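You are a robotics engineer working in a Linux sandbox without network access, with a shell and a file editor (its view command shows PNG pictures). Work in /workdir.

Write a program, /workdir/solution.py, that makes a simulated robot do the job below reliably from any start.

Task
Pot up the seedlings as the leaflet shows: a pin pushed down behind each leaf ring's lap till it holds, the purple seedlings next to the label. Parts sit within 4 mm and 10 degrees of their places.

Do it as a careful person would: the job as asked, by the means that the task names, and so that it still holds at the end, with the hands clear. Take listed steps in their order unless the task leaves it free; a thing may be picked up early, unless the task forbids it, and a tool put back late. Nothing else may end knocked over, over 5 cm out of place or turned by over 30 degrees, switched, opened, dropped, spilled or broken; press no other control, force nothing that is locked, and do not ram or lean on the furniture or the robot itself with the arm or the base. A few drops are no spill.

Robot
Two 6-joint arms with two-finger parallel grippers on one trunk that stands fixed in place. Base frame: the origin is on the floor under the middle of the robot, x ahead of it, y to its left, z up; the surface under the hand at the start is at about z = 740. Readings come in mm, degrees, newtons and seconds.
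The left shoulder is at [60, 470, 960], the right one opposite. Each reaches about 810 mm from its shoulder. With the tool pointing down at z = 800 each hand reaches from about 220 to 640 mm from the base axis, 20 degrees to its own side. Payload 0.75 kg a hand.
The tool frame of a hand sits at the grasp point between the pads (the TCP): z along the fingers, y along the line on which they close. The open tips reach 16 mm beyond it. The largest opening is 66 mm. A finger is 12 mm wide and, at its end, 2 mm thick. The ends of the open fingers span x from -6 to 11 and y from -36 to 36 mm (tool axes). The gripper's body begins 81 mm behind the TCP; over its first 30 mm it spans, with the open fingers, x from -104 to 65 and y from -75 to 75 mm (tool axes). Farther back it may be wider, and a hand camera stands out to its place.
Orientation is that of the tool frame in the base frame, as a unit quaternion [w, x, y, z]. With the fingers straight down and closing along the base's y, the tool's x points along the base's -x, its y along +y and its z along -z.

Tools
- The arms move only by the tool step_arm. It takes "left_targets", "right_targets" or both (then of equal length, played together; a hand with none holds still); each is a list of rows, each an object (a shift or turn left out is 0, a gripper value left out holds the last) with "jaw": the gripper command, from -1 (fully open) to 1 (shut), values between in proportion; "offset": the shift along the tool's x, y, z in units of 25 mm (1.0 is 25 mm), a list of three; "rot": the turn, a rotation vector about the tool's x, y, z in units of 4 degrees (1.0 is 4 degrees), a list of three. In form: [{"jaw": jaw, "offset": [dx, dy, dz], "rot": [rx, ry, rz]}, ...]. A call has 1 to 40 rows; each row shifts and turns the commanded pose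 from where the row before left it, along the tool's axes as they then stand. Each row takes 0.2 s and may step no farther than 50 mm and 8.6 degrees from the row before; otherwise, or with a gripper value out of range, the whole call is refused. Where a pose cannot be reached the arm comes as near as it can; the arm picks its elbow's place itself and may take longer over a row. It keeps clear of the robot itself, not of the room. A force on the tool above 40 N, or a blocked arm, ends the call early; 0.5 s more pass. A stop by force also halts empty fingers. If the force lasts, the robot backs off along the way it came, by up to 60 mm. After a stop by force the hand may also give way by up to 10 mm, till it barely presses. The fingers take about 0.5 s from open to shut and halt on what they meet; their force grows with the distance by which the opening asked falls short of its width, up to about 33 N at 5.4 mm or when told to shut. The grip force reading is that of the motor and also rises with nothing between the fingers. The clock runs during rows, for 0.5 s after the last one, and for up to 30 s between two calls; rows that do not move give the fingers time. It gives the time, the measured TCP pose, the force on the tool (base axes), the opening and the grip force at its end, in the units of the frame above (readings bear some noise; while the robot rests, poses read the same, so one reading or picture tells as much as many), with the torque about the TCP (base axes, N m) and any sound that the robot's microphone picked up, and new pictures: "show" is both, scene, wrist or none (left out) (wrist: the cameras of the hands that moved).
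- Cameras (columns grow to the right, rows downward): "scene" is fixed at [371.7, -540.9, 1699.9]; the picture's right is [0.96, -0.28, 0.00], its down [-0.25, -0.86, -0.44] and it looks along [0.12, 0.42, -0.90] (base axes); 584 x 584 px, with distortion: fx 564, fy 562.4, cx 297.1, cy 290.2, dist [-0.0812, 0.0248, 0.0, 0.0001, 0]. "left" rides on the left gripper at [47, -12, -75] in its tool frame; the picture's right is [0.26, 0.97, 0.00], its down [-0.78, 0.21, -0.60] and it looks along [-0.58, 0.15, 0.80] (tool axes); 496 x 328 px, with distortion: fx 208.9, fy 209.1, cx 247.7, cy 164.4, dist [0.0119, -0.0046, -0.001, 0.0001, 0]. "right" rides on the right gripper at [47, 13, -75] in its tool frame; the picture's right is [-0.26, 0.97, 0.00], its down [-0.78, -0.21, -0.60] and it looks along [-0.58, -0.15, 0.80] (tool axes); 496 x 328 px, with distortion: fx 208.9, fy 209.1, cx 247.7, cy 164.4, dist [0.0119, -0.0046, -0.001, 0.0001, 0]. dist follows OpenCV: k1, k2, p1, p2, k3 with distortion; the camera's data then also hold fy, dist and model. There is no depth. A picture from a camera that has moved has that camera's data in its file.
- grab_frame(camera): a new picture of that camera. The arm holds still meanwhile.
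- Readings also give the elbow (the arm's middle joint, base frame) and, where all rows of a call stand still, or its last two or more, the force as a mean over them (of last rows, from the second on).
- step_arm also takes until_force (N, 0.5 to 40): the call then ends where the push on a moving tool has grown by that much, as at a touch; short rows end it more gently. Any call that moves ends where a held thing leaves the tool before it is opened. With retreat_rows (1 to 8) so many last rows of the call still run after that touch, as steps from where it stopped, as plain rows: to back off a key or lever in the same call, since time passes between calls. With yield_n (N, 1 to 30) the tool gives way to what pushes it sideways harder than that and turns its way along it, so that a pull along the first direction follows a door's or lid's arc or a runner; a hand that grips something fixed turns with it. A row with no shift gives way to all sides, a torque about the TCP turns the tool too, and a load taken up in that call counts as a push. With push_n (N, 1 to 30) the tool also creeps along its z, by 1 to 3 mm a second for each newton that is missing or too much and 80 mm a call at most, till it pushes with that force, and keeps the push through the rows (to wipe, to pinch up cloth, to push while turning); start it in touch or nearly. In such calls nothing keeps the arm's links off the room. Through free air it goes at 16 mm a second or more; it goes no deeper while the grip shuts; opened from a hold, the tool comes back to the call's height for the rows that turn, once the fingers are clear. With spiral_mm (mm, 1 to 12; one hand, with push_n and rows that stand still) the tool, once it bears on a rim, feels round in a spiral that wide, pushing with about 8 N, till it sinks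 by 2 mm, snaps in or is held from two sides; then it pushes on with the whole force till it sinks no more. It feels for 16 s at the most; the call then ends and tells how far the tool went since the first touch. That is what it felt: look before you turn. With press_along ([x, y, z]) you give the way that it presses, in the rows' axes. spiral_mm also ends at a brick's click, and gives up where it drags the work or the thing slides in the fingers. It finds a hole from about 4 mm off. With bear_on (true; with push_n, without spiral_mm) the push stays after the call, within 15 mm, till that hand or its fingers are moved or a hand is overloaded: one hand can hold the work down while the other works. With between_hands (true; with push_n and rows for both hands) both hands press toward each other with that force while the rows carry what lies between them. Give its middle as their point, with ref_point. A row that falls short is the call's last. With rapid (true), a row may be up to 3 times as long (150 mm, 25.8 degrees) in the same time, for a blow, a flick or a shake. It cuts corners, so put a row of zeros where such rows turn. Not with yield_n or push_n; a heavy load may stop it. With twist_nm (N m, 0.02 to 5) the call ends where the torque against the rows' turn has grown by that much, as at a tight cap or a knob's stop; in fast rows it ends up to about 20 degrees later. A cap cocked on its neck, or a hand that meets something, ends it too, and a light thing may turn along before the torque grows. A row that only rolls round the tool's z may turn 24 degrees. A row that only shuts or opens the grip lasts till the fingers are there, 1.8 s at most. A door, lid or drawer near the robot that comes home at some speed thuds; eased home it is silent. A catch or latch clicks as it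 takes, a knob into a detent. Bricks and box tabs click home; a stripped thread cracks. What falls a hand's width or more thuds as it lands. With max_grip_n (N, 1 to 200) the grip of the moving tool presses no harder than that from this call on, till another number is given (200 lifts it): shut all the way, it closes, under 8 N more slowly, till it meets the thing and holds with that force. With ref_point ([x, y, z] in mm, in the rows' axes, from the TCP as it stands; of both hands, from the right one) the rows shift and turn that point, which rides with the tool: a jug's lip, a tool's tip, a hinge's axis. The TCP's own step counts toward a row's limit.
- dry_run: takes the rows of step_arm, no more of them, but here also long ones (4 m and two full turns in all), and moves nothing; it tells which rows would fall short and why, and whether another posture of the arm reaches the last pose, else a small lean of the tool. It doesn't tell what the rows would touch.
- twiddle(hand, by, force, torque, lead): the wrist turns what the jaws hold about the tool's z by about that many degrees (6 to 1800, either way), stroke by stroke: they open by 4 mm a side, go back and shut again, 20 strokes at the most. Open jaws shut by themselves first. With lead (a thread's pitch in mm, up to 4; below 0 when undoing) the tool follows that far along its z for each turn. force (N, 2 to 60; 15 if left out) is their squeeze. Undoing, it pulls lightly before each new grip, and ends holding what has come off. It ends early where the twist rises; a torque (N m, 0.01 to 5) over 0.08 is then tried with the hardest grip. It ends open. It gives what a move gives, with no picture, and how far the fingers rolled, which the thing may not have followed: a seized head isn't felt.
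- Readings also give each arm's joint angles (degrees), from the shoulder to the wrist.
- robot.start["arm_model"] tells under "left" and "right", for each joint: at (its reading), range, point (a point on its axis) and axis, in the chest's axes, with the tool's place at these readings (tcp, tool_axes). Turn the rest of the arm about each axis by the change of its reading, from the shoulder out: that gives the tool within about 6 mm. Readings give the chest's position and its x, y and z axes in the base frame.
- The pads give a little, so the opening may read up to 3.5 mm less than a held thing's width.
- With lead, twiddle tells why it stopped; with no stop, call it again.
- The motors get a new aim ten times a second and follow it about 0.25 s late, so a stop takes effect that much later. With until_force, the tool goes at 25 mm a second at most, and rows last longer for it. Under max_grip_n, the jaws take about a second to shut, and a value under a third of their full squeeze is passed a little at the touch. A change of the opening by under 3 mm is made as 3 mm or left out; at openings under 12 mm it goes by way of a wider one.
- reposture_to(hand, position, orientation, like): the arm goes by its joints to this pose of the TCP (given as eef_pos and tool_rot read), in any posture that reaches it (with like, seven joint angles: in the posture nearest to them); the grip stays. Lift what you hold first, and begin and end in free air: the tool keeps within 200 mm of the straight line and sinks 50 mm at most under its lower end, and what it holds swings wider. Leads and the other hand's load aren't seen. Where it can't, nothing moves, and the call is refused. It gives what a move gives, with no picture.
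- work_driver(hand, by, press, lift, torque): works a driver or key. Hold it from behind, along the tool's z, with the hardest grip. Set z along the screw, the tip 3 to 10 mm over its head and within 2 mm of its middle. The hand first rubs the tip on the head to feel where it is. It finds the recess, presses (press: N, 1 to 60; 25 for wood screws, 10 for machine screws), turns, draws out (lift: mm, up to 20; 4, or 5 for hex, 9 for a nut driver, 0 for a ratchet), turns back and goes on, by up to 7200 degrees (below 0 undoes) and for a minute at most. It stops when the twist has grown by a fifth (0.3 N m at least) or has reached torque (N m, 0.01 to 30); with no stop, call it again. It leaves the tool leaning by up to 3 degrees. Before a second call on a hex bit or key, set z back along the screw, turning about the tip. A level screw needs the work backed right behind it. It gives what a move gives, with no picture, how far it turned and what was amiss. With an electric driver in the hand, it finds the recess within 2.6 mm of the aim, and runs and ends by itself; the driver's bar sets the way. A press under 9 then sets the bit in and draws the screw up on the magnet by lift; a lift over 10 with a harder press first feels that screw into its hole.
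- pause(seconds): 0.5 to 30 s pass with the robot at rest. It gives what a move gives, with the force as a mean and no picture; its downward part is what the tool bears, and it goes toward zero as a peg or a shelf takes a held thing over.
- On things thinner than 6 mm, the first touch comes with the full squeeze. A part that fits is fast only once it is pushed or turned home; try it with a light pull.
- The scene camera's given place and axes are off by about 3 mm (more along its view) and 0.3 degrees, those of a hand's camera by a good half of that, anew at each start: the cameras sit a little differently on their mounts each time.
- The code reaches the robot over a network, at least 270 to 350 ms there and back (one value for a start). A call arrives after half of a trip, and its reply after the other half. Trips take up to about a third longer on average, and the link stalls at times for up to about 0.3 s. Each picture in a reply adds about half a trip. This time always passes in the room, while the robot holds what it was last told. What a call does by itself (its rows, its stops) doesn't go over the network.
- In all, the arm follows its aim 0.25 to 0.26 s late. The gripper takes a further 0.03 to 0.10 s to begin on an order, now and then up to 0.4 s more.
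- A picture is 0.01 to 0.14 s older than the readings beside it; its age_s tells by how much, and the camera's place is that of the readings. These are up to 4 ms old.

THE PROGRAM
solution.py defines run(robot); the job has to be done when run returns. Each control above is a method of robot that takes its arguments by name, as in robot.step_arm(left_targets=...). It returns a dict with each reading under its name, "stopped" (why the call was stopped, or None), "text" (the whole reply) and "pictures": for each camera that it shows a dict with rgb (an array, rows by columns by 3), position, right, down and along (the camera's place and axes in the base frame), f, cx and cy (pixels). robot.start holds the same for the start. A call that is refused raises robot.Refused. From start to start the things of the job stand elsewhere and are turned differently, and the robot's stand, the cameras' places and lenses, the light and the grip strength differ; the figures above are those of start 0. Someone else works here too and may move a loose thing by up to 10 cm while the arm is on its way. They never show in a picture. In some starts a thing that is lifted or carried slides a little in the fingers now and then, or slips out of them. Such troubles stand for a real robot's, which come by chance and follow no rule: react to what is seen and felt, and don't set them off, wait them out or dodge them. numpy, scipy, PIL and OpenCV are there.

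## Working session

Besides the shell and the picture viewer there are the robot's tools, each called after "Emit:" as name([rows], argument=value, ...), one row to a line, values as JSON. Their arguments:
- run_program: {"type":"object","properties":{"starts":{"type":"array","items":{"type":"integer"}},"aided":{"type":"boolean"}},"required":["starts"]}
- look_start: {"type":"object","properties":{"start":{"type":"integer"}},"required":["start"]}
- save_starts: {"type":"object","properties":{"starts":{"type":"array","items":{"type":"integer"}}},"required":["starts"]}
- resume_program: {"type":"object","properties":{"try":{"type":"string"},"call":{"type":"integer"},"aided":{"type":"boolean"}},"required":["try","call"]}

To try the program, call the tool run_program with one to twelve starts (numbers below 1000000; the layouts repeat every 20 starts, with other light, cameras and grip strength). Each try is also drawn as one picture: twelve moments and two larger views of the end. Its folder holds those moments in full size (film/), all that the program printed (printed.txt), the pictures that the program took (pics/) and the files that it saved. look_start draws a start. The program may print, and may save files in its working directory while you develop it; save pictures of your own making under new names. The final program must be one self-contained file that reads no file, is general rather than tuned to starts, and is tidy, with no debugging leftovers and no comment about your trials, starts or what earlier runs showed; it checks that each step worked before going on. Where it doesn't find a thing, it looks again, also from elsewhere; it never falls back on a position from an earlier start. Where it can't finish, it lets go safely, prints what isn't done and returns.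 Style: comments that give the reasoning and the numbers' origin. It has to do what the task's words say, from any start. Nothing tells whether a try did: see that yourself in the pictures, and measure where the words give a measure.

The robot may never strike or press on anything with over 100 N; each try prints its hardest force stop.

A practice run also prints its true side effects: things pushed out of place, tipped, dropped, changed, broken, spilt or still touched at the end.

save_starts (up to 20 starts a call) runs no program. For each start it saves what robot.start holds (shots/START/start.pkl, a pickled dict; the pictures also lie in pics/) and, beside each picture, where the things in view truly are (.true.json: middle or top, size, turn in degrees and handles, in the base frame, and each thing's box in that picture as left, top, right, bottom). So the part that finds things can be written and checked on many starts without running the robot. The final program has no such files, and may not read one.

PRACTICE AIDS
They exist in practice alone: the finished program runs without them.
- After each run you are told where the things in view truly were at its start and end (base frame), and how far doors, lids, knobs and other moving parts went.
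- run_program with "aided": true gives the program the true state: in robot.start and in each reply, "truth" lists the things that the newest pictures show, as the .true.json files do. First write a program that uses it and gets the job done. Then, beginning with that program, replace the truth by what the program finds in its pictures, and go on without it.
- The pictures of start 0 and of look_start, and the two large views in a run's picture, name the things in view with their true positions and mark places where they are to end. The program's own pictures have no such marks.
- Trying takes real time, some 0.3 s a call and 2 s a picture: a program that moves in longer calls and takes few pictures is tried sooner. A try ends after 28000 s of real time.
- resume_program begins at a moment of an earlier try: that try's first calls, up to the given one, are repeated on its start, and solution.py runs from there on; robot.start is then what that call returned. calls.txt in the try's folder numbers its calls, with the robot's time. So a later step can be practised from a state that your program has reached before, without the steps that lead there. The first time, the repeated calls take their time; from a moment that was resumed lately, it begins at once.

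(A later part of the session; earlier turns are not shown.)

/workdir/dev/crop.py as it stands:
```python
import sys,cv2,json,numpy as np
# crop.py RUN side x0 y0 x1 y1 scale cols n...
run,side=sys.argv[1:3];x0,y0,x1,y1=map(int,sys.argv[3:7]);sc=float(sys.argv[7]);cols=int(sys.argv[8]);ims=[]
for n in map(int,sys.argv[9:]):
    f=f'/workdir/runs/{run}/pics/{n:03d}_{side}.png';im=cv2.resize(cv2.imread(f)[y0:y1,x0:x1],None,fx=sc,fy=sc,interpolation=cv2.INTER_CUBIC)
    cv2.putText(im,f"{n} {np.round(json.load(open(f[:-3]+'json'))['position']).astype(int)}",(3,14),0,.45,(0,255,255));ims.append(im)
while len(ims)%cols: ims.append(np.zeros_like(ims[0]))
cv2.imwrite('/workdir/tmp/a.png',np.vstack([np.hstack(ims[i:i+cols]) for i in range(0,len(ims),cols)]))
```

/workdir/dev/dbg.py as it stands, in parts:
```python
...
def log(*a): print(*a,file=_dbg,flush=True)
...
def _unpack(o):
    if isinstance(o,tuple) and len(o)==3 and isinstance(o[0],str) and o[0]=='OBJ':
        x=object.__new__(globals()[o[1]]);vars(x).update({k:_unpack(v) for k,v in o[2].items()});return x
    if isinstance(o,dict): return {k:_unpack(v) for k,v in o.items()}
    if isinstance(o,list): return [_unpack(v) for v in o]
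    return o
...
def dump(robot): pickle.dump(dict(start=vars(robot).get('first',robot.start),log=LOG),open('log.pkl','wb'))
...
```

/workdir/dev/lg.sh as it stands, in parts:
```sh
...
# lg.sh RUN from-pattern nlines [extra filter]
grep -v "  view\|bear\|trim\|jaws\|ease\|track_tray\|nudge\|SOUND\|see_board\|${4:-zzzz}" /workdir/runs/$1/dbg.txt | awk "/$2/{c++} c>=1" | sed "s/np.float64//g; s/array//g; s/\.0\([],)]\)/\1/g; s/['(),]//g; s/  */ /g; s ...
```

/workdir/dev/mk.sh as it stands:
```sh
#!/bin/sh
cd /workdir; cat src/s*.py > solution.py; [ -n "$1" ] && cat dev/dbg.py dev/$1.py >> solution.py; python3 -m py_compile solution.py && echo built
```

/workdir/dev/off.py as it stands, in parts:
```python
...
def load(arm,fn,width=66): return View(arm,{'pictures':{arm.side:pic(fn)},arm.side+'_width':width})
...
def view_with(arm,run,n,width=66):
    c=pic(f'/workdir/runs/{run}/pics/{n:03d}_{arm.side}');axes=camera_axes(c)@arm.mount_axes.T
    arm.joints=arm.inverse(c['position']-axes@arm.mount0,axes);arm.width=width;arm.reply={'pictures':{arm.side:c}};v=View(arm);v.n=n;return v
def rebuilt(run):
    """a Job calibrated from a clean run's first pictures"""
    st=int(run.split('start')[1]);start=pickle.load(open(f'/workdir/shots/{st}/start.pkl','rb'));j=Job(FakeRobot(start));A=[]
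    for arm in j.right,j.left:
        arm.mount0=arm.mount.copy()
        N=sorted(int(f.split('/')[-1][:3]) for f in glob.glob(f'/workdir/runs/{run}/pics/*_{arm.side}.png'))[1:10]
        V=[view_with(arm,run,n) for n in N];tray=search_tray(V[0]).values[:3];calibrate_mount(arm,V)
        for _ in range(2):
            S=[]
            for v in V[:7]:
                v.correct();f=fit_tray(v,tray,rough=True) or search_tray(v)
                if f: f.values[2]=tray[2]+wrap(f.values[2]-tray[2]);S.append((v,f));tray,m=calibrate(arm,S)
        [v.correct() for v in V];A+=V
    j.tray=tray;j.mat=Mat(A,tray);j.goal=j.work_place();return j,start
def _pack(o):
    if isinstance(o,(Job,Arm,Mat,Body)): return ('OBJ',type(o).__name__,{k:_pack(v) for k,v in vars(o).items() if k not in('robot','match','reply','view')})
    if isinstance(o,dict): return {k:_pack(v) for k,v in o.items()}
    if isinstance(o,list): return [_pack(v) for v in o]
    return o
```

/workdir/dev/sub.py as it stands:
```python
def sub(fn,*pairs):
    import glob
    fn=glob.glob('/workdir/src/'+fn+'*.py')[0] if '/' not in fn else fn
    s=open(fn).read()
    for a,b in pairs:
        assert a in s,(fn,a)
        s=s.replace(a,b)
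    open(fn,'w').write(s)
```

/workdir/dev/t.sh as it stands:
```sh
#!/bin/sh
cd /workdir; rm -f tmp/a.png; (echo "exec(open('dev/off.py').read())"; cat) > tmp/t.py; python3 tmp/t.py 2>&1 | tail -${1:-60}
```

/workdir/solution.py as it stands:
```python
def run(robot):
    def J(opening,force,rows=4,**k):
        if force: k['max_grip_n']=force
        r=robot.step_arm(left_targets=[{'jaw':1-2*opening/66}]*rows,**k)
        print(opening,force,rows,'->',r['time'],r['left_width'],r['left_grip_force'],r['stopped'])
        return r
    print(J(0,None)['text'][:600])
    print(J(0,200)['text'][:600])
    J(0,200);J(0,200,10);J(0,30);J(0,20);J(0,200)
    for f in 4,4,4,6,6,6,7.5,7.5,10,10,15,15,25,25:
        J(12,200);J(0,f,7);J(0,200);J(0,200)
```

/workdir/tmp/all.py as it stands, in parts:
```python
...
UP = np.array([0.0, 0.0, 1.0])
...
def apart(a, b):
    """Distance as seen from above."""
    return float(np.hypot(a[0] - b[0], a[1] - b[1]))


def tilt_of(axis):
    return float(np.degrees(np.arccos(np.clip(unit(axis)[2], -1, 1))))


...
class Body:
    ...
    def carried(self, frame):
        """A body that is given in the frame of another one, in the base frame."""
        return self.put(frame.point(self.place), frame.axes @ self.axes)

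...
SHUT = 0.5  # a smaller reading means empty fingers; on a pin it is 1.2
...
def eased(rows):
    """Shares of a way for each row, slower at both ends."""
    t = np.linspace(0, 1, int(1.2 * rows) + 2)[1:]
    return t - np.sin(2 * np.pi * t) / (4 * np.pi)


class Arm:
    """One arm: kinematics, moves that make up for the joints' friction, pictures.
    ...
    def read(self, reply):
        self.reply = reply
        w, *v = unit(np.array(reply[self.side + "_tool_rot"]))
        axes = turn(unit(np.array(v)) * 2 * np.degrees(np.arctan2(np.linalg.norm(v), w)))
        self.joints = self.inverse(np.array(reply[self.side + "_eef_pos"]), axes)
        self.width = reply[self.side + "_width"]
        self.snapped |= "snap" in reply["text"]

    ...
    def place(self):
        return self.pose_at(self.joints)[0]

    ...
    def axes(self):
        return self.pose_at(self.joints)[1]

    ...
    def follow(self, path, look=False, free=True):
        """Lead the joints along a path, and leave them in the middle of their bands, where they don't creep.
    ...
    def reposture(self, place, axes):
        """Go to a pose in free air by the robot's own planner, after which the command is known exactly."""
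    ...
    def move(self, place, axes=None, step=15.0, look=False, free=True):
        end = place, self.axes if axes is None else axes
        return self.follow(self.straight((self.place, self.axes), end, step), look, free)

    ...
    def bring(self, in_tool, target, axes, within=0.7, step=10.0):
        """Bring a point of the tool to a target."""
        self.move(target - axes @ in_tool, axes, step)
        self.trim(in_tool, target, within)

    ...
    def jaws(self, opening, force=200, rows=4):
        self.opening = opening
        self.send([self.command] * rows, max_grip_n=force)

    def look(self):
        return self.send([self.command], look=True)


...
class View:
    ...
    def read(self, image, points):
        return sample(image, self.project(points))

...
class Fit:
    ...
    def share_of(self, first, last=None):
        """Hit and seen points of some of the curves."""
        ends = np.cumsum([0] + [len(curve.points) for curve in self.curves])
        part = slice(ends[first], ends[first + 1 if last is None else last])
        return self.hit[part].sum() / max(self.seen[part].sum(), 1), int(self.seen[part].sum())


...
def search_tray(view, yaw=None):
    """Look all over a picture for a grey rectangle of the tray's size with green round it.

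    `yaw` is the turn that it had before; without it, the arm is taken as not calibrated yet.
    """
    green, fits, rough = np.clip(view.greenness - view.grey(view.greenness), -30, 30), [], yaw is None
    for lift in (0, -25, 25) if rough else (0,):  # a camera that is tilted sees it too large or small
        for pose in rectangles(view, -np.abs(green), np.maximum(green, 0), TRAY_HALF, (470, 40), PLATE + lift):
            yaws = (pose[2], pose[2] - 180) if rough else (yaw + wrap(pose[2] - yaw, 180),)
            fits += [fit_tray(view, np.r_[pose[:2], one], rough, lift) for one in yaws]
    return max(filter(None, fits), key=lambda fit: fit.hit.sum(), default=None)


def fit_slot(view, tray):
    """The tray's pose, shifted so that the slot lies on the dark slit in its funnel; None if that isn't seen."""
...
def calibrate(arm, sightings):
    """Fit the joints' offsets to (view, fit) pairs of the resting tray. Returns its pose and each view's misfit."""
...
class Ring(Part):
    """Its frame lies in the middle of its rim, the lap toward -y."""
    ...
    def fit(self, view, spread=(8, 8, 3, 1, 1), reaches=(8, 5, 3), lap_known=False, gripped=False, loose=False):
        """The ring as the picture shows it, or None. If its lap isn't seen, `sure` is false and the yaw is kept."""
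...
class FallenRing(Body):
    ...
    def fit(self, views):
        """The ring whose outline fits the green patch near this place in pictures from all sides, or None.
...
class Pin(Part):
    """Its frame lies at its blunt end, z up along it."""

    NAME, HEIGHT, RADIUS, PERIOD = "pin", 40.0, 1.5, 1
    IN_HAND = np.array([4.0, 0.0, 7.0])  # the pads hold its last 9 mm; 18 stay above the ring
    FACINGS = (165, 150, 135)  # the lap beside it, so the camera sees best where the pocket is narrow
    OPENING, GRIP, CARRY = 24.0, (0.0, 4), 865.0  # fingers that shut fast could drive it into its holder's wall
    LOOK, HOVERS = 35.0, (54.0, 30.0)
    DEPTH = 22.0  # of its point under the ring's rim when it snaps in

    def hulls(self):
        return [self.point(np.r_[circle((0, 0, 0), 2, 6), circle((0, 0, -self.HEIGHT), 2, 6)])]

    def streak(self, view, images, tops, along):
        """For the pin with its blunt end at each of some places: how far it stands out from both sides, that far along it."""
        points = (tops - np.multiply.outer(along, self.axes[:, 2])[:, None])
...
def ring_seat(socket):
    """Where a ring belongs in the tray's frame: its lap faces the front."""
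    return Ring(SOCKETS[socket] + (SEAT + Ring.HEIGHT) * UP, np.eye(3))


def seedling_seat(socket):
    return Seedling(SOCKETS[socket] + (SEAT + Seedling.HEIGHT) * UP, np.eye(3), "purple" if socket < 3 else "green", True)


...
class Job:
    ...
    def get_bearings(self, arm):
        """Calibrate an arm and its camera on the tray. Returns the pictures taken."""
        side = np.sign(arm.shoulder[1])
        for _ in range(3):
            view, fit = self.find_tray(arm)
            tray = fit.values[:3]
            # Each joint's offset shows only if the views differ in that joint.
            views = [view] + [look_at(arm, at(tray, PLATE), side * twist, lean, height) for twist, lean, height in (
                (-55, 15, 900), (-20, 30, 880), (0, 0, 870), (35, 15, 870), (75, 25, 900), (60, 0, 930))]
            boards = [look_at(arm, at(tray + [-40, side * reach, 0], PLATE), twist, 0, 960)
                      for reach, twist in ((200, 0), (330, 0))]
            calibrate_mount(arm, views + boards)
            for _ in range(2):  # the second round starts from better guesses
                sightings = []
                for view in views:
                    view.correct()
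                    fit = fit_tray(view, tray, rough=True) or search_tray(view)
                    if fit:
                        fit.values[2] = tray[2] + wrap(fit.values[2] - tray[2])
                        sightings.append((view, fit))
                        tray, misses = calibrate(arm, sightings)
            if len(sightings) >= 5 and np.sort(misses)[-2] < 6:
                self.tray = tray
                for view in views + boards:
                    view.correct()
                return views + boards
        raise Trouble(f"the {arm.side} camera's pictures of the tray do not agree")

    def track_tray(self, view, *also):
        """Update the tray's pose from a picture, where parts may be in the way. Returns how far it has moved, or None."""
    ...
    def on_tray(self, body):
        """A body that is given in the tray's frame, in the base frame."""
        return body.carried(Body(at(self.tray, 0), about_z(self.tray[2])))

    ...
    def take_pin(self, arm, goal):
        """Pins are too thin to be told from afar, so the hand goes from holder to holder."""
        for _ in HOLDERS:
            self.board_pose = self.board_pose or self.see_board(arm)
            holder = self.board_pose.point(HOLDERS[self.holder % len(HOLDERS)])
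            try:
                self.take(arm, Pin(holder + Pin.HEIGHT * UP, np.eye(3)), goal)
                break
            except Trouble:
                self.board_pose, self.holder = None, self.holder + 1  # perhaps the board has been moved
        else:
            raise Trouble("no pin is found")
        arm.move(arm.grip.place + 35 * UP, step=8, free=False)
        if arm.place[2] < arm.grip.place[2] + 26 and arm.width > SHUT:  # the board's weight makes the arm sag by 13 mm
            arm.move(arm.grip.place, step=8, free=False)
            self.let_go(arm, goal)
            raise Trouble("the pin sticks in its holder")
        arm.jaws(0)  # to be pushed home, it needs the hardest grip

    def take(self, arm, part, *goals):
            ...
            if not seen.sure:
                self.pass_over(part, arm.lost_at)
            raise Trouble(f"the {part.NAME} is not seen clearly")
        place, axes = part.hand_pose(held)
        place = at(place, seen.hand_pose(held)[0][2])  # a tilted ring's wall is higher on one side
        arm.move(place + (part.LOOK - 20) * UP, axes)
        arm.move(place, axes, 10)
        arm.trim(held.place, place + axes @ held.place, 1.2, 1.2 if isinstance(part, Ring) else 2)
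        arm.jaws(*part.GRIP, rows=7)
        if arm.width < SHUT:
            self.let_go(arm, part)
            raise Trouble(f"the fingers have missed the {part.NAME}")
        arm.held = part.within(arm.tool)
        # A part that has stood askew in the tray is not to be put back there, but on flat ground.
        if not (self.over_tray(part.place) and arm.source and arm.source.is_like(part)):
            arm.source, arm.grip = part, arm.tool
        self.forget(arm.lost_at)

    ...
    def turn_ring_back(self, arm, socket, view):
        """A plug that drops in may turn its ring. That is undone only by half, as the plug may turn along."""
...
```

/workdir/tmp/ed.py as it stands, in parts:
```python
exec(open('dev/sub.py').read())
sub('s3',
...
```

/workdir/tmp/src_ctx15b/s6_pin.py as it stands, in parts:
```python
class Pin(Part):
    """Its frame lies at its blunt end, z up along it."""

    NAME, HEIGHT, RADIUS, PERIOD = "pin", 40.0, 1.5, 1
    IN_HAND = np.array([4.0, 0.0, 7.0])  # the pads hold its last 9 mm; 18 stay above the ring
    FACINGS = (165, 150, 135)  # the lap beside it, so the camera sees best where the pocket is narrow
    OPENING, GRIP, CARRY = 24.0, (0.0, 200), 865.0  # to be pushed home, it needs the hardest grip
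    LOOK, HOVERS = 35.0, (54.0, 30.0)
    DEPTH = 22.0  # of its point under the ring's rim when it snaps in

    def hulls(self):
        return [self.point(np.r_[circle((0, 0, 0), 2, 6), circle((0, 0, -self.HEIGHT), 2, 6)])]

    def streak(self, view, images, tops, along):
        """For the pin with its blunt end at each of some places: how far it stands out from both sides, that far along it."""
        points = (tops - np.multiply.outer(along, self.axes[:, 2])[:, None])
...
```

View /workdir/tmp/a.png

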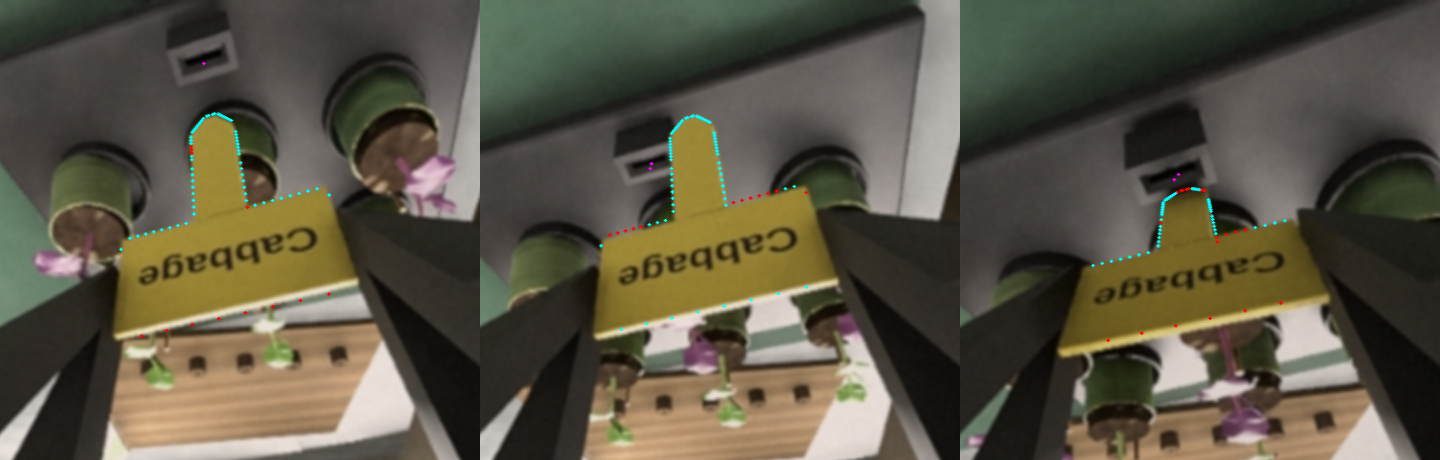

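```bash
cd /workdir && for r in $(ls -d runs/0[7-9][0-9]_* runs/1[0-9][0-9]_*); do [ -f $r/printed.txt ] && grep -H "^label\|^seedling\|^pin\|^last\|^tray" $r/printed.txt | sed 's/runs.//; s/.printed.txt//' | uniq -c | cut -c1-110 | head -3; done | tail -70; grep -l "All six" runs/0[7-9][0-9]_*/printed.txt runs/1*/printed.txt | wc -l; ls runs/*/log.pkl | tail -40 | tr '\n' ' '
```

```text
      1 070_start85:pin 1: the ring sits 1.6 mm and 8 degrees off
      1 070_start90:pin 6: the pin is no longer in the hand
      1 070_start90:pin 6: no pin is found
      2 070_start90:pin 6: the pin is no longer in the hand
      1 070_start92:pin 3: the ring sits 1.5 mm and 7 degrees off
      1 070_start93:pin 3: the pin has missed the gap behind the lap
      1 079_start85:pin 1: the pin has missed the gap behind the lap
      1 079_start90:pin 5: the pin does not snap in
      1 079_start90:pin 5: the pin is no longer in the hand
      6 079_start90:pin 6: no pin is found
      1 079_start95:pin 2: the pin has missed the gap behind the lap
      1 079_start97:pin 1: the pin has missed the gap behind the lap
      1 080_start90:pin 3: the ring sits 1.2 mm and 6 degrees off
      1 084_start101:pin 5: the ring sits 1.2 mm and 7 degrees off
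      2 084_start108:seedling 2: the seedling is out of the left arm's reach
      1 084_start108:seedling 4: the seedling is out of the left arm's reach
      1 084_start109:pin 3: the ring sits 1.0 mm and 15 degrees off
      1 094_start102:pin 5: the pin has gone down outside the lap
      1 094_start102:pin 5: the ring sits 15.3 mm and 4 degrees off
      1 095_start110:pin 2: the pin has missed the gap behind the lap
      1 095_start110:seedling 3: the seedling is not seen where it was set down
      1 095_start110:seedling 3: no seedling is seen
      1 095_start112:pin 6: the pin does not stand in its ring
      1 095_start113:pin 5: the pin has missed the gap behind the lap
      1 103_start137:pin 5: the ring is not seen in its place
      2 103_start138:pin 4: the pin is no longer in the hand
      4 103_start138:pin 4: the pins' board is not seen
      1 103_start139:seedling 4: the seedling is no longer where it was
      1 103_start139:seedling 5: the seedling is no longer where it was
      1 103_start139:seedling 5: the right arm stopped: stopped in row 10 (right hand): the force on the tool 
      1 108_start140:pin 5: the ring sits 2.4 mm and 9 degrees off
      5 108_start140:pin 6: no pin is found
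      1 108_start140:pin 6: the pin is not seen clearly in the hand
      1 108_start143:pin 6: the ring sits 11.5 mm and 22 degrees off
      1 109_start148:pin 3: the ring sits 0.5 mm and 8 degrees off
      2 109_start151:label 1: the label sits 6.1 mm and 4 degrees off
      1 109_start153:pin 2: the pin does not snap in
      1 109_start153:pin 2: the pin is no longer in the hand
      1 109_start153:pin 6: the pin does not snap in
      1 109_start154:seedling 3: the seedling can't be taken to its place as it is held
      1 109_start154:label 1: the label has met the slot's edge
      1 109_start154:label 1: the label can't be taken to its place as it is held
56
runs/071_start90/log.pkl runs/072_start90/log.pkl runs/073_start90/log.pkl runs/074_start90/log.pkl runs/075_start90/log.pkl runs/076_start84/log.pkl runs/077_start84/log.pkl runs/078_start84/log.pkl runs/079_start84/log.pkl runs/079_start85/log.pkl runs/079_start87/log.pkl runs/079_start90/log.pkl runs/079_start94/log.pkl runs/079_start95/log.pkl runs/079_start96/log.pkl runs/079_start97/log.pkl runs/079_start98/log.pkl runs/079_start99/log.pkl runs/080_start90/log.pkl runs/083_start94/log.pkl runs/085_start94/log.pkl runs/086_start90/log.pkl runs/087_start96/log.pkl runs/088_start98/log.pkl runs/089_start90/log.pkl runs/091_start98/log.pkl runs/092_start96/log.pkl runs/093_start96/log.pkl runs/098_start87/log.pkl runs/101_start128/log.pkl runs/102_start129/log.pkl runs/105_start138/log.pkl runs/106_start138/log.pkl runs/107_start138/log.pkl runs/108_start140/log.pkl runs/108_start141/log.pkl runs/108_start142/log.pkl runs/108_start143/log.pkl runs/108_start144/log.pkl runs/108_start145/log.pkl 
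```

```bash
cd /workdir && sed -n '/^class Curve/,/^def shifted/p' src/s3*.py; grep -n "def tint" -A22 src/s3*.py; for f in $(grep -l "## label" runs/*/dbg.txt | tail -14); do echo $f; awk '/## label/{c=1} c' $f | grep "^take\|^carry\|^slot\|^ease\|^press\|^check ('label\|FAILED" | sed "s/np.float64//g; s/array//g; s/['(),]//g; s/  */ /g" | cut -c1-120; done | tail -60
```

```text
class Curve:
    """Points along an edge or line of a model, and what it looks like in a picture.

    kind "line": brighter than both sides; "rise" / "fall": the image rises / falls
    toward the right of the way that the points run in the picture. `least` is the contrast
    that counts, and `free` marks where nothing hides it, if not the view's own mask.
    """

    def __init__(self, points, image, kind, least, free=None):
        self.points, self.image, self.kind, self.least, self.free = points, image, kind, least, free

    def seen(self, view):
        return view.read(view.free if self.free is None else self.free, self.points) > 0.99

    def response(self, pixels, normals):
        def across(offset):
            return sample(self.image, pixels + offset * normals)
        if self.kind == "line":
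            return across(0) - (across(-1.6) + across(1.6)) / 2
        step = across(0.9) - across(-0.9)
        return step if self.kind == "rise" else -step

    def normals(self, view):
        pixels = view.project(self.points)
        return pixels, unit(np.gradient(pixels, axis=0))[:, ::-1] * [-1, 1]

    def search(self, view, reach):
        """For each point: the best match across the curve, the normal, seen?, matched?"""
        pixels, normals = self.normals(view)
        offsets = np.arange(-reach, reach + 0.01, 0.25)
        profile = self.response(pixels[:, None] + normals[:, None] * offsets[:, None], normals[:, None])
        best = profile.argmax(1)
        inner = np.clip(best, 1, len(offsets) - 2)
        a, b, c = (profile[np.arange(len(best)), inner + d] for d in (-1, 0, 1))
        found = pixels + normals * (offsets[inner] + 0.125 * np.clip((a - c) / (a - 2 * b + c - 1e-6), -2, 2))[:, None]
        seen = self.seen(view)
        matched = seen & (b > self.least) & (best == inner)
        return found, normals, seen, matched


class Fit:
    """Parameters of a model that make its curves lie on the picture's edges.

    `model(values)` gives the curves. Each round looks for them a little less far around
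    the present guess and solves by robust least squares; `spread` says how far each
    value may be expected to lie from its first guess. `share` is the part of the
    visible points that ended on an edge, `scatter` each value's standard error.
    """

    def __init__(self, view, model, guess, spread, reaches, start=None):
        guess, spread = np.array(guess, float), np.array(spread, float)
        values = guess if start is None else start
        self.tool = view.tool

        def project(v):
            points = np.concatenate([curve.points for curve in model(v)])
            return view.project(points)

        for reach in reaches:
            curves = model(values)
            found, normals, seen, matched = (np.concatenate(part) for part in zip(
                *(curve.search(view, reach) for curve in curves)))
            here = project(values)
            slopes = np.array([((project(values + d) - here) * normals).sum(1) / 0.02
                               for d in np.eye(len(values)) * 0.02]).T
            miss, change = ((found - here) * normals).sum(1), np.zeros(len(values))
            # Neighbouring points err alike, so each counts as if good to 0.7 px only.
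            scale = max(0.35, reach / 4)
            for _ in range(6):
                weights = matched / (1 + ((miss - slopes @ change) / scale) ** 2) / (2 * scale) ** 2
                normal = slopes.T @ (slopes * weights[:, None]) + np.diag(spread ** -2.0)
                change = np.linalg.solve(normal, slopes.T @ (weights * miss) + (guess - values) / spread ** 2)
            values = values + change
        self.values, self.curves = values, model(values)
        self.scatter = np.sqrt(np.diag(np.linalg.inv(normal)))
        self.miss = miss - slopes @ change
        self.hit, self.seen = matched & (np.abs(self.miss) < 0.8), seen
        self.share = self.hit.sum() / max(seen.sum(), 1)

    def share_of(self, first, last=None):
        """Hit and seen points of some of the curves."""
        ends = np.cumsum([0] + [len(curve.points) for curve in self.curves])
        part = slice(ends[first], ends[first + 1 if last is None else last])
        return self.hit[part].sum() / max(self.seen[part].sum(), 1), int(self.seen[part].sum())


def shifted(curves, pivot, lift, tilt_x, tilt_y):
105:    def tint(self, colour):
106-        """High where the picture has the colour of green leaves, purple leaves or the yellow label."""
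107-        red, green, blue = np.moveaxis(self.balanced(), 2, 0)
108-        return {"green": np.minimum(green - red, red - blue), "purple": np.minimum(red, blue) - green,
109-                "yellow": np.minimum(red, green) - blue}[colour] / self.around
110-
111:    def tinted(self, colour, least):
112-        """1 where that tint reaches a level, and where such places surround a white glare, as on a glossy leaf."""
113-        plain = self.tint(colour) > least
114-        return np.float32(plain | ndimage.binary_closing(plain, iterations=12) & (self.rgb.max(2) > 240))
115-
116-    def balanced(self):
117-        """The picture without the camera's colour cast."""
118-        cast = np.array([np.median(self.rgb[..., c][self.fingers] / self.rgb[self.fingers].mean(1).clip(1))
119-                         for c in range(3)])
120-        return self.rgb / cast
121-
122-    def sees(self, points):
123-        return self.read(self.free, points) > 0.99
124-
125-    def plan(self, image, centre, z, half, cell):
126-        """An image as seen from straight above on the level z; rows run along x."""
127-        steps = np.arange(-half, half + cell / 2, cell)
128-        x, y = np.meshgrid(centre[0] + steps, centre[1] + steps, indexing="ij")
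129-        grid = np.stack([x, y, np.full_like(x, z)], -1)
130-        pixels = self.project(grid).astype(np.float32)
131-        seen = cv2.remap(self.free, pixels, None, cv2.INTER_NEAREST, borderValue=0) > 0
132-        return cv2.remap(image, pixels, None, cv2.INTER_LINEAR), seen, grid
133-
slot [ 442.65 112. -176.1 ] [-2.17 -2.05 0. ]
ease [-1.2 -0.1 -8. ]
press False [-0.1 -0.9 6.6]
check label 0 [ -0.4 76.3 835.3] -179.6 3.4 true [443.0 40.0 795.0] 4.0 0 tray [[439.0 115.0 757.0] -177.0]
runs/079_start87/dbg.txt
take label at [ 598.2 -116.3 830.8] -89.9 0.0 true [601.0 -124.0 789.0] -91.0 2 lean 32 w 55.9
carry [-2.1 -0. -0.5] [0.7 0.7 1.5] sh 0.94 w 55.9
slot [ 429.62 153.04 -178.24] [-0.57 -0.99 0. ]
ease [ -0. -0.1 -12.2]
press False [ 0.9 -0.1 -1. ]
check label 0 [ -0.2 76.1 835.5] 179.9 3.0 true [435.0 71.0 795.0] 1.0 0 tray [[433.0 146.0 757.0] -179.0]
runs/079_start94/dbg.txt
take label at [ 605.7 -227. 831.2] -90.7 0.0 true [601.0 -224.0 789.0] -90.0 2 lean 24 w 55.6
carry [-1.7 -0.1 -4.2] [1. 0.8 0.6] sh 0.90 w 55.6
slot [ 436.1 104.47 -180.03] [-0.2 -0.25 0. ]
ease [-1. -2.1 -8.6]
press False [0.2 1. 0.1]
check label 0 [ 0.5 76.2 835.5] 179.0 3.2 true [432.0 33.0 795.0] -1.0 0 tray [[432.0 108.0 757.0] -179.0]
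runs/079_start95/dbg.txt
take label at [ 542.9 -234.8 831.8] -85.1 0.0 true [544.0 -234.0 789.0] -84.0 2 lean 2 w 55.4
carry [ 3.7 0.2 -6.7] [2. 0.1 0.4] sh 0.96 w 55.4
slot [ 386.3 71.06 -178.05] [-0.06 0.09 0. ]
ease [ -0.5 -0.7 -10.7]
press False [0.1 1.3 1.4]
check label 0 [ 0.5 72.6 835.5] 180.0 0.7 true [388.0 -1.0 795.0] 3.0 3 tray [[385.0 72.0 757.0] -177.0]
runs/079_start96/dbg.txt
take label at [ 638.6 -216.8 828.5] -86.1 0.0 true [643.0 -215.0 789.0] -86.0 2 lean 34 w 55.4
carry [-5.9 0.3 -2.9] [1.6 0.2 0.4] sh 0.81 w 55.4
slot [ 476.54 105.21 -179.15] [-1.99 -1.97 0. ]
ease [-0.9 -0.7 -9.6]
press False [-0.2 0.3 -1.3]
check label 0 [ -1. 76.7 834.3] -179.4 3.2 true [477.0 31.0 795.0] 1.0 1 tray [[477.0 106.0 757.0] -179.0]
runs/079_start97/dbg.txt
take label at [ 542.5 -243.2 830.2] -97.7 0.0 true [543.0 -241.0 789.0] -97.0 2 lean 2 w 55.7
carry [ 2.2 0.5 -6.9] [ 0.8 0.3 -0.1] sh 0.97 w 55.7
slot [ 388.07 67.26 -178.5 ] [-0.71 -0.49 0. ]
ease [ 0.6 0.8 -7.4]
press False [-0.2 -0.2 2.4]
check label 0 [ 0. 74.5 838.1] 179.8 0.3 true [389.0 -5.0 795.0] 2.0 0 tray [[387.0 70.0 757.0] -178.0]
runs/079_start98/dbg.txt
take label at [ 544.8 -181.8 830.3] -86.0 0.0 true [543.0 -180.0 789.0] -86.0 1 lean 4 w 55.4
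carry [ 3.7 0.1 -5.1] [0.3 0.4 0.1] sh 0.90 w 55.4
slot [ 388.64 69.69 -177.04] [0.24 0.05 0. ]
ease [ 0.3 -0.5 -8.7]
press False [-0.3 1.6 1.4]
check label 0 [ -0. 74.6 835.4] 179.9 0.7 true [392.0 -3.0 795.0] 3.0 2 tray [[388.0 72.0 757.0] -177.0]
runs/079_start99/dbg.txt
take label at [ 549.5 -229.8 830.3] -89.5 0.0 true [550.0 -228.0 789.0] -90.0 2 lean 2 w 55.4
carry [ 1.9 0.1 -5.4] [-0.1 -0.5 0.1] sh 0.97 w 55.4
slot [ 389.13 65.51 -177.81] [-0.42 0.18 0. ]
ease [ 0.1 1.5 -10.5]
press False [-0.2 0.9 1.5]
check label 0 [ 0. 73.4 835.6] 179.8 1.0 true [392.0 -7.0 795.0] 2.0 3 tray [[389.0 67.0 757.0] -178.0]
runs/098_start87/dbg.txt
take label at [ 604.5 -124.3 831. ] -90.1 0.0 true [601.0 -125.0 789.0] -90.0 2 lean 32 w 55.9
carry [-3.4 -0.1 -0.7] [0.4 0.1 0.6] sh 0.90 w 55.9
slot [ 435.51 144.57 -178.21] [ 0.15 -0.98 0. ]
ease [ -1.3 -2.2 -12.1]
press False [-0.6 -1.9 -1.1]
check label 0 [ -2.4 78.2 835.8] 179.6 2.4 true [437.0 69.0 795.0] 2.0 4 tray [[433.0 146.0 757.0] -179.0]
```

```bash
cd /workdir && grep reposture runs/109_start154/calls.txt runs/109_start152/calls.txt; awk '$1>=462 && $1<=500' runs/109_start154/calls.txt | awk 'NR>1{printf "%s:%.1f ",$1,$2-p}{p=$2}'; python3 dev/crop.py 109_start154 left 170 0 340 150 2.3 4 519 524 534 537;  cp tmp/a.png tmp/b.png; ls runs/109_start152/pics | grep "png" | awk -F_ '$1>390 && $1<430' | tr '\n' ' '; python3 dev/crop.py 109_start152 left 170 0 340 150 2.3 4 405 420;python3 -c "
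import cv2,numpy as np
cv2.imwrite('/workdir/tmp/a.png',np.vstack([cv2.imread('/workdir/tmp/b.png'),cv2.imread('/workdir/tmp/a.png')]))"; grep -n "def squeez" -A16 tmp/src_ctx15b/s8*.py tmp/src_ctx15b/s9*.py | cut -d- -f3- | head -30
```

```text
runs/109_start154/calls.txt:1 2.1 s reposture_to
runs/109_start154/calls.txt:2 3.9 s reposture_to
runs/109_start154/calls.txt:480 1371.6 s reposture_to
runs/109_start152/calls.txt:1 1.9 s reposture_to
runs/109_start152/calls.txt:2 4.0 s reposture_to
runs/109_start152/calls.txt:375 894.0 s reposture_to
463:2.5 464:2.4 465:2.2 466:4.1 467:1.7 468:1.7 469:2.6 470:3.1 471:2.2 472:1.7 473:2.1 474:1.3 475:3.3 476:2.2 477:1.7 478:2.6 479:1.9 480:1.1 481:2.5 482:4.8 483:6.1 484:6.1 485:2.9 486:4.4 487:6.2 488:4.4 489:4.2 490:4.6 491:5.2 492:2.1 493:2.7 494:1.6 495:3.3 496:8.9 497:1.1 498:2.5 499:1.7 500:2.9 392_left.png 393_left.png 397_left.png 398_left.png 405_left.png 420_left.png 424_right.png 426_right.png 427_right.png 428_right.png 429_right.png tmp/src_ctx15b/s8_job.py:53:def squeezing(arm):
    """Hold a ring from outside for a while, with about 1.5 N. Squashed twice as far, the leaf would stay bent."""
    arm.jaws(2 * Ring.RADIUS - 3.2, 4, 7)
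    try:
        yield
    finally:
        arm.jaws(2 * Ring.RADIUS + 0.5, 4, 3)  # freed all at once, it would jump aside


def park(arm):
    if np.linalg.norm(arm.place - arm.shoulder - REST) > 40:
        arm.travel(arm.shoulder + REST, DOWN, 930)


class Job:
    def __init__(self, robot):
        self.left, self.right = Arm(robot, "left"), Arm(robot, "right")
```

View /workdir/tmp/a.png

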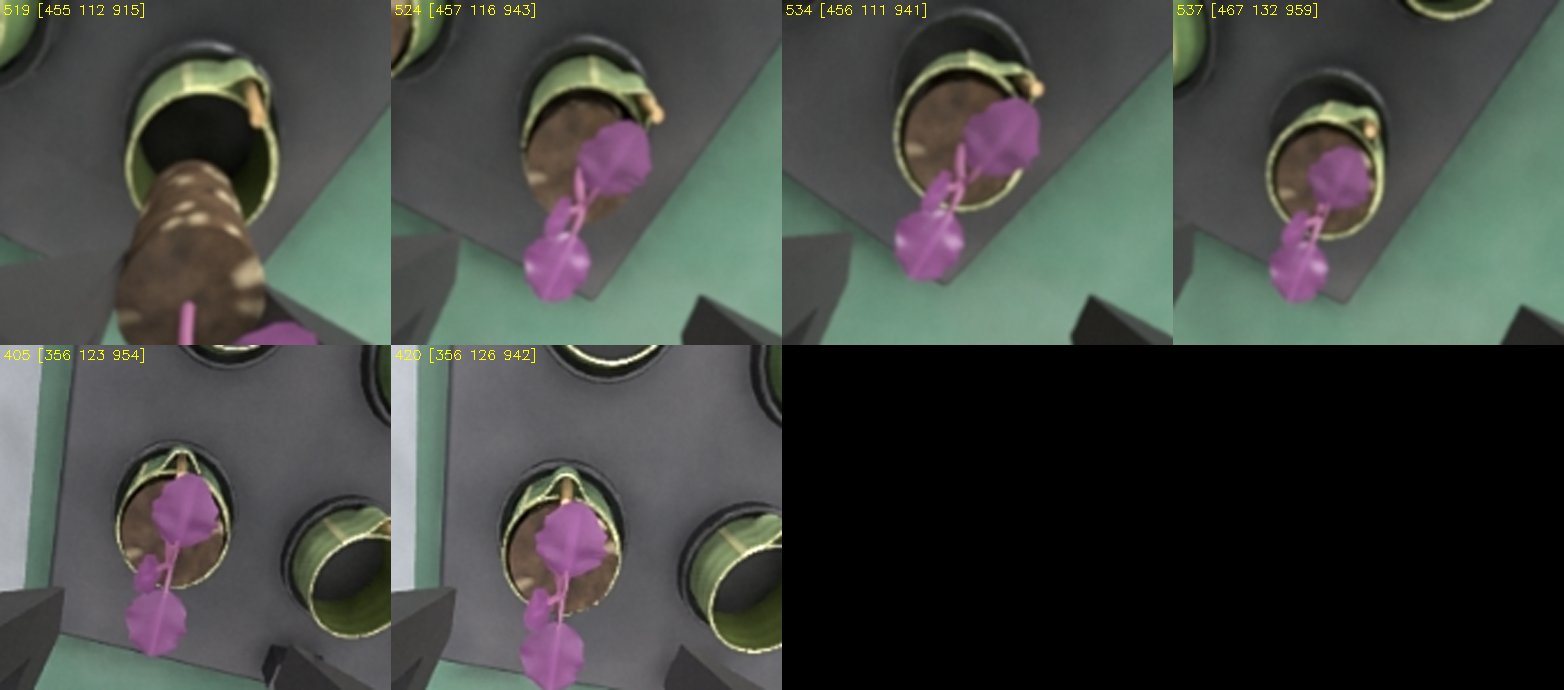

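```bash
cd /workdir && python3 - <<'E'
exec(open('dev/sub.py').read())
sub('s6',('''    OPENING, GRIP, CARRY = 24.0, (0.0, 4), 865.0  # fingers that shut fast could drive it into its holder's wall
''','''    OPENING, GRIP, CARRY = 24.0, (0.0, 200), 865.0
'''))
sub('s9',('''        arm.jaws(0)  # to be pushed home, it needs the hardest grip
''',''),
('''        arm.jaws(*part.GRIP, rows=7)
        if arm.width < SHUT:''','''        if isinstance(part, Pin):  # a finger that meets it at speed could drive it into its holder's wall
            arm.jaws(6, 4, 7)
        arm.jaws(*part.GRIP, rows=7)
        if arm.width < SHUT:'''))
sub('s4',('''    return max(filter(None, fits), key=lambda fit: fit.hit.sum(), default=None)


def fit_slot''','''    # The collars look all alike, so a side and an end of the plate must show as well.
    fits = [fit for fit in filter(None, fits)
            if all(max(np.prod(fit.share_of(edge)) for edge in pair) > 6 for pair in ((0, 2), (1, 3)))]
    return max(fits, key=lambda fit: fit.hit.sum(), default=None)


def fit_slot'''))
sub('s8',('''                self.tray = tray
                for view in views + boards:''','''                self.tray, _ = calibrate(arm, list(itertools.compress(sightings, misses < 6)))
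                for view in views + boards:'''))
E
sed -i 's/^        \[v.correct() for v in V\];A+=V/        tray,_=calibrate(arm,[s for s,x in zip(S,m) if x<6]);print(arm.side,len(S),m.max().round(1),arm.error);[v.correct() for v in V];A+=V/' dev/off.py
dev/t.sh <<'E'
run='109_start154'
j,start=rebuilt(run);arm=j.left
j.seated={('ring',k):ring_seat(k) for k in range(6)};j.seated.update({('seedling',k):seedling_seat(k) for k in range(3)})
j.seated.update({('pin',k):Pin(Ring.POCKET + (Pin.HEIGHT - Pin.DEPTH) * UP, np.eye(3)).carried(ring_seat(k)) for k in range(6)})
j.tray=np.array([415,100,-179.]);print(j.track_tray(view_with(arm,run,524,48)),j.tray)
pickle.dump((_pack(j),0,start),open('tmp/109_start154.pk','wb'))
for n in 405,406,408,410,411,412,413,415:
    f=search_tray(view_with(arm,run,n,26),-179);print(n,f and f.values[:3])
for n in 381,426,540,546,584,673:
    j.tray=np.array([415,100,-179.]);print(n,j.track_tray(view_with(j.right,run,n)),j.tray)
E
cat > dev/e36.py <<'E'
def T(a,tag):
    r=a.robot.grab_frame(camera='left')
    log(tag,a.place.round(1),'w',a.width,'g',a.reply['left_grip_force'],[(t['name'][-4:],t['centre'],t['yaw'],t['tilt']) for t in r['truth'] if apart(t['centre'],a.place)<25 and 'pin' not in t['name']])
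_jw=Arm.jaws
def _jaws(self,o,*a,**k):
    T(self,'before');_jw(self,o,*a,**k);T(self,f'jaws {o}')
Arm.jaws=_jaws
def run(robot):
    s=pickle.load(open('/workdir/tmp/109_start154.pk','rb'));j=_unpack(s[0]);robot.first=s[2];j.failures=collections.Counter()
    for a in j.left,j.right: a.robot=robot;a.read(robot.start);a.command=a.joints.copy()
    a=j.left;a.opening=48
    try:
        T(a,'start');log(tilt_of(-a.axes[:,2]))
        a.reposture(a.place,a.axes)
        j.turn_ring_back(a,2,a.look());T(a,'end')
    except Trouble as e: log('TROUBLE',e)
    finally: dump(robot)
E
dev/mk.sh e36
```

```text
right 6 3.4 [-0.24 -0.52  0.19  1.91 -1.84 -0.81 -0.83 -6.43 -3.44]
left 7 3.4 [-0.03  0.47 -0.25  0.46  0.21  0.54 -0.67 -0.9   2.5 ]
2.4300359156134603 [ 414.81  100.93 -179.61]
405 None
406 None
408 None
410 None
411 None
412 None
413 None
415 None
381 4.5281511913649215 [ 418.48   97.2  -179.03]
426 4.2517814337478805 [ 418.3    97.4  -178.98]
540 4.768559986211007 [ 418.58   97.2  -178.91]
546 4.360831454960822 [ 418.6    97.79 -178.94]
584 4.543905027357711 [ 418.54   97.37 -179.06]
673 4.781643915318151 [ 417.65   97.28 -178.61]
built
```

Emit:
resume_program(try="109_start154", call=469, aided=true)

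```text
start 154: the program ran to its end; ended at 1381 s after 23 calls; force stops 0; side effects: none; picture: runs/113_start154/film.png
truly, at the start (base frame, mm): black potting tray middle [512.0, 27.0, 757.0], turned -100.0 degrees; rolled leaf ring middle [399.0, 456.0, 765.0], turned -88.0 degrees; green plug seedling middle [378.0, -175.0, 789.0], turned 160.0 degrees; rolled leaf ring middle [382.0, 382.0, 765.0], turned -143.0 degrees; green plug seedling middle [510.0, -245.0, 789.0], turned -90.0 degrees; rolled leaf ring middle [480.0, 435.0, 765.0], turned -43.0 degrees; green plug seedling middle [395.0, -325.0, 789.0], turned -90.0 degrees; rolled leaf ring middle [462.0, 362.0, 765.0], turned -98.0 degrees; purple plug seedling middle [510.0, -177.0, 789.0], turned -150.0 degrees; rolled leaf ring middle [561.0, 420.0, 765.0], turned -123.0 degrees; purple plug seedling middle [394.0, -263.0, 789.0], turned 152.0 degrees; rolled leaf ring middle [543.0, 342.0, 765.0], turned -68.0 degrees; purple plug seedling middle [510.0, -325.0, 789.0], turned -90.0 degrees; yellow row label middle [601.0, -225.0, 789.0], turned -90.0 degrees; palm rib pin middle [367.0, 304.0, 768.0], turned 167.0 degrees; parts board middle [480.0, -245.0, 754.0], turned -90.0 degrees
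truly, at the end (base frame, mm): black potting tray middle [415.0, 100.0, 757.0], turned -179.0 degrees; rolled leaf ring middle [344.0, 145.0, 771.0], turned -180.0 degrees; green plug seedling middle [378.0, -175.0, 789.0], turned 160.0 degrees; rolled leaf ring middle [414.0, 77.0, 771.0], turned -178.0 degrees; green plug seedling middle [510.0, -245.0, 789.0], turned -90.0 degrees; rolled leaf ring middle [486.0, 78.0, 771.0], turned 177.0 degrees; green plug seedling middle [395.0, -325.0, 789.0], turned -90.0 degrees; rolled leaf ring middle [344.0, 77.0, 771.0], turned -179.0 degrees; purple plug seedling middle [415.0, 76.0, 795.0], turned -179.0 degrees; rolled leaf ring middle [484.0, 148.0, 771.0], turned -176.0 degrees; purple plug seedling middle [345.0, 75.0, 795.0], turned -178.0 degrees; rolled leaf ring middle [414.0, 146.0, 771.0], turned -180.0 degrees; purple plug seedling middle [488.0, 74.0, 795.0], turned -172.0 degrees; yellow row label middle [601.0, -225.0, 789.0], turned -90.0 degrees; palm rib pin middle [488.0, 97.0, 787.0], turned -168.0 degrees; parts board middle [500.0, 361.0, 786.0], turned -103.0 degrees
```

```bash
cd /workdir && cut -c1-230 runs/112_start154/dbg.txt
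```

```text
cut: runs/112_start154/dbg.txt: No such file or directory
```

```bash
cd /workdir && cut -c1-230 runs/113_start154/dbg.txt; cat runs/113_start154/moves.txt | cut -c1-140
```

```text
start [485.7  68.8 873.1] w 48.2 g 0.1 [('ring', [487.0, 78.0, 771.0], 161.0, 1), ('ling', [486.0, 73.0, 795.0], -175.0, 0)]
5.853191094064598
  view 0 _run_code/_run_module_as_main t=1352
before [486.8  70.9 789.6] w 48.2 g 0.1 [('ring', [487.0, 78.0, 771.0], 161.0, 1), ('ling', [486.0, 73.0, 795.0], -175.0, 0)]
jaws 42.0 [486.6  70.9 789.6] w 42.5 g 0.1 [('ring', [487.0, 78.0, 771.0], 161.0, 1), ('ling', [486.0, 73.0, 795.0], -175.0, 0)]
before [486.6  70.9 789.6] w 42.5 g 0.1 [('ring', [487.0, 78.0, 771.0], 161.0, 1), ('ling', [486.0, 73.0, 795.0], -175.0, 0)]
 STOP left stopped in row 4 (left hand): the held thing left the tool; the commanded pose is now the  [485.74  70.74 787.56] 34.9 1.3
jaws 35.0 [486.   70.4 790.5] w 34.6 g 1.0 [('ring', [487.0, 77.0, 774.0], 162.0, 1), ('ling', [486.0, 74.0, 795.0], -175.0, 0)]
before [489.8  69.1 800.7] w 36.4 g 6.1 [('ring', [488.0, 77.0, 785.0], 173.0, 6), ('ling', [488.0, 74.0, 795.0], -172.0, 0)]
jaws 38.5 [490.2  68.  801.6] w 38.2 g 0.3 [('ring', [488.0, 78.0, 779.0], 172.0, 3), ('ling', [488.0, 74.0, 795.0], -172.0, 0)]
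before [490.2  68.  801.6] w 38.2 g 0.3 [('ring', [488.0, 78.0, 779.0], 172.0, 3), ('ling', [488.0, 74.0, 795.0], -172.0, 0)]
jaws 48.0 [490.3  67.5 801.3] w 48.2 g 0.0 [('ring', [486.0, 78.0, 771.0], 177.0, 1), ('ling', [488.0, 74.0, 795.0], -172.0, 0)]
  view 1 _follow/let_go/turn_ring_back t=1380
end [492.3  66.6 875.5] w 48.2 g 0.1 [('ring', [486.0, 78.0, 771.0], 177.0, 1), ('ling', [488.0, 74.0, 795.0], -172.0, 0)]
t=1355 l want [ 0.27  3.88  5.34 -0.12 -9.21  0.58] short [ 0.13 -0.32  0.03 -0.07 -0.06 -0.02] mid [ 0.07 -1.37 -0.58 -0.05 -0.1  -0.11]
t=1357 l want [ 0.11  1.7   0.02 -0.03 -1.71  0.17] short [-0.1   0.11  0.17 -0.11 -0.3  -0.07] mid [ 0.   -1.31 -0.58 -0.05 -0.25 -0.17]
t=1358 l want [ 0.    0.    0.   -0.44  0.06  0.  ] short [ 0.02  0.03 -0.05  0.03  0.35  0.01] mid [ 0.   -1.31 -0.58 -0.03 -0.13 -0.17]
t=1360 l want [0.   0.2  0.   0.09 0.12 0.  ] short [ 0.   -0.04  0.29 -0.01 -0.28  0.05] mid [ 0.   -1.33 -0.43 -0.04 -0.21 -0.17]
t=1371 l want [ -0.24  -0.16   0.31   0.98  -0.47 -10.59] short [-0.06  1.21 -0.45 -0.09  0.56 -0.03] mid [ 0.   -1.33 -0.43 -0.04 -0.21 -0.
t=1380 l want [ 0.   -4.36 -4.69  0.08  9.05 -0.24] short [-0.03  0.76 -0.15 -0.11  0.42  0.17] mid [ 0.   -0.69 -0.55 -0.16  0.14 -0.03]
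```

```bash
cd /workdir && cat > dev/e37.py <<'E'
def T(a,tag):
    r=a.robot.grab_frame(camera='left')
    log(tag,a.place.round(1),'w',a.width,'g',a.reply['left_grip_force'],[(t['name'][-4:],t['centre'],t['yaw'],t['tilt']) for t in r['truth'] if apart(t['centre'],a.place)<25 and 'pin' not in t['name']])
def run(robot):
    s=pickle.load(open('/workdir/tmp/109_start154.pk','rb'));j=_unpack(s[0]);robot.first=s[2];j.failures=collections.Counter()
    for a in j.left,j.right: a.robot=robot;a.read(robot.start);a.command=a.joints.copy()
    a=j.left;a.opening=48
    try:
        a.reposture(a.place,a.axes)
        ring=j.on_tray(ring_seat(2)).fit(a.look(), (2, 2, 2, 0.5, 0.5), lap_known=True)
        middle=at(TIP,0)
        for k,twist in enumerate((10,10,-10,-10,5,5,-5,10)):
            a.move(ring.place + 20 * UP - a.axes @ middle);a.bring(middle, ring.place+[0,(0,1.5,-1.5)[k%3],0], a.axes)
            T(a,f'== {twist}')
            a.jaws(42);t=a.reply['time'];a.jaws(35,rows=1);log('  w',a.width,a.reply['left_grip_force'],a.reply['time']-t);a.read(robot.pause(seconds=1));T(a,' held')
            a.follow([a.joints-[0,0,0,0,0,s*twist] for s in eased(abs(twist)/2)],free=False);T(a,' turned')
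            a.jaws(38.5,rows=1);a.jaws(48,rows=3);T(a,' free')
    except Trouble as e: log('TROUBLE',e)
    finally: dump(robot)
E
dev/mk.sh e37
```

```text
built
```

Emit:
resume_program(try="109_start154", call=469, aided=true)

```text
start 154: the program crashed; ended at 1351 s after 2 calls; force stops 0; side effects: none; picture: runs/114_start154/film.png
truly, at the start (base frame, mm): black potting tray middle [512.0, 27.0, 757.0], turned -100.0 degrees; rolled leaf ring middle [399.0, 456.0, 765.0], turned -88.0 degrees; green plug seedling middle [378.0, -175.0, 789.0], turned 160.0 degrees; rolled leaf ring middle [382.0, 382.0, 765.0], turned -143.0 degrees; green plug seedling middle [510.0, -245.0, 789.0], turned -90.0 degrees; rolled leaf ring middle [480.0, 435.0, 765.0], turned -43.0 degrees; green plug seedling middle [395.0, -325.0, 789.0], turned -90.0 degrees; rolled leaf ring middle [462.0, 362.0, 765.0], turned -98.0 degrees; purple plug seedling middle [510.0, -177.0, 789.0], turned -150.0 degrees; rolled leaf ring middle [561.0, 420.0, 765.0], turned -123.0 degrees; purple plug seedling middle [394.0, -263.0, 789.0], turned 152.0 degrees; rolled leaf ring middle [543.0, 342.0, 765.0], turned -68.0 degrees; purple plug seedling middle [510.0, -325.0, 789.0], turned -90.0 degrees; yellow row label middle [601.0, -225.0, 789.0], turned -90.0 degrees; palm rib pin middle [367.0, 304.0, 768.0], turned 167.0 degrees; parts board middle [480.0, -245.0, 754.0], turned -90.0 degrees
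truly, at the end (base frame, mm): black potting tray middle [415.0, 100.0, 757.0], turned -179.0 degrees; rolled leaf ring middle [344.0, 145.0, 771.0], turned -180.0 degrees; green plug seedling middle [378.0, -175.0, 789.0], turned 160.0 degrees; rolled leaf ring middle [414.0, 77.0, 771.0], turned -178.0 degrees; green plug seedling middle [510.0, -245.0, 789.0], turned -90.0 degrees; rolled leaf ring middle [487.0, 78.0, 771.0], turned 161.0 degrees; green plug seedling middle [395.0, -325.0, 789.0], turned -90.0 degrees; rolled leaf ring middle [344.0, 77.0, 771.0], turned -179.0 degrees; purple plug seedling middle [415.0, 76.0, 795.0], turned -179.0 degrees; rolled leaf ring middle [484.0, 148.0, 771.0], turned -176.0 degrees; purple plug seedling middle [345.0, 75.0, 795.0], turned -178.0 degrees; rolled leaf ring middle [414.0, 146.0, 771.0], turned -180.0 degrees; purple plug seedling middle [486.0, 73.0, 795.0], turned -175.0 degrees; yellow row label middle [601.0, -225.0, 789.0], turned -90.0 degrees; palm rib pin middle [493.0, 96.0, 787.0], turned 176.0 degrees; parts board middle [500.0, 361.0, 786.0], turned -103.0 degrees
Traceback (most recent call last):
  File "solution.py", line 2281, in run
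    a.move(ring.place + 20 * UP - a.axes @ middle);a.bring(middle, ring.place+[0,(0,1.5,-1.5)[k%3],0], a.axes)
           ^^^^^^^^^^
AttributeError: 'NoneType' object has no attribute 'place'
```

```bash
cd /workdir && sed "s/\.0\([],)]\)/\1/g; s/['(),]//g; s/  */ /g" $(ls -d runs/11*_start154 | tail -1)/dbg.txt | cut -c1-130
```

```text
 view 0 _run_code/_run_module_as_main t=1351
```

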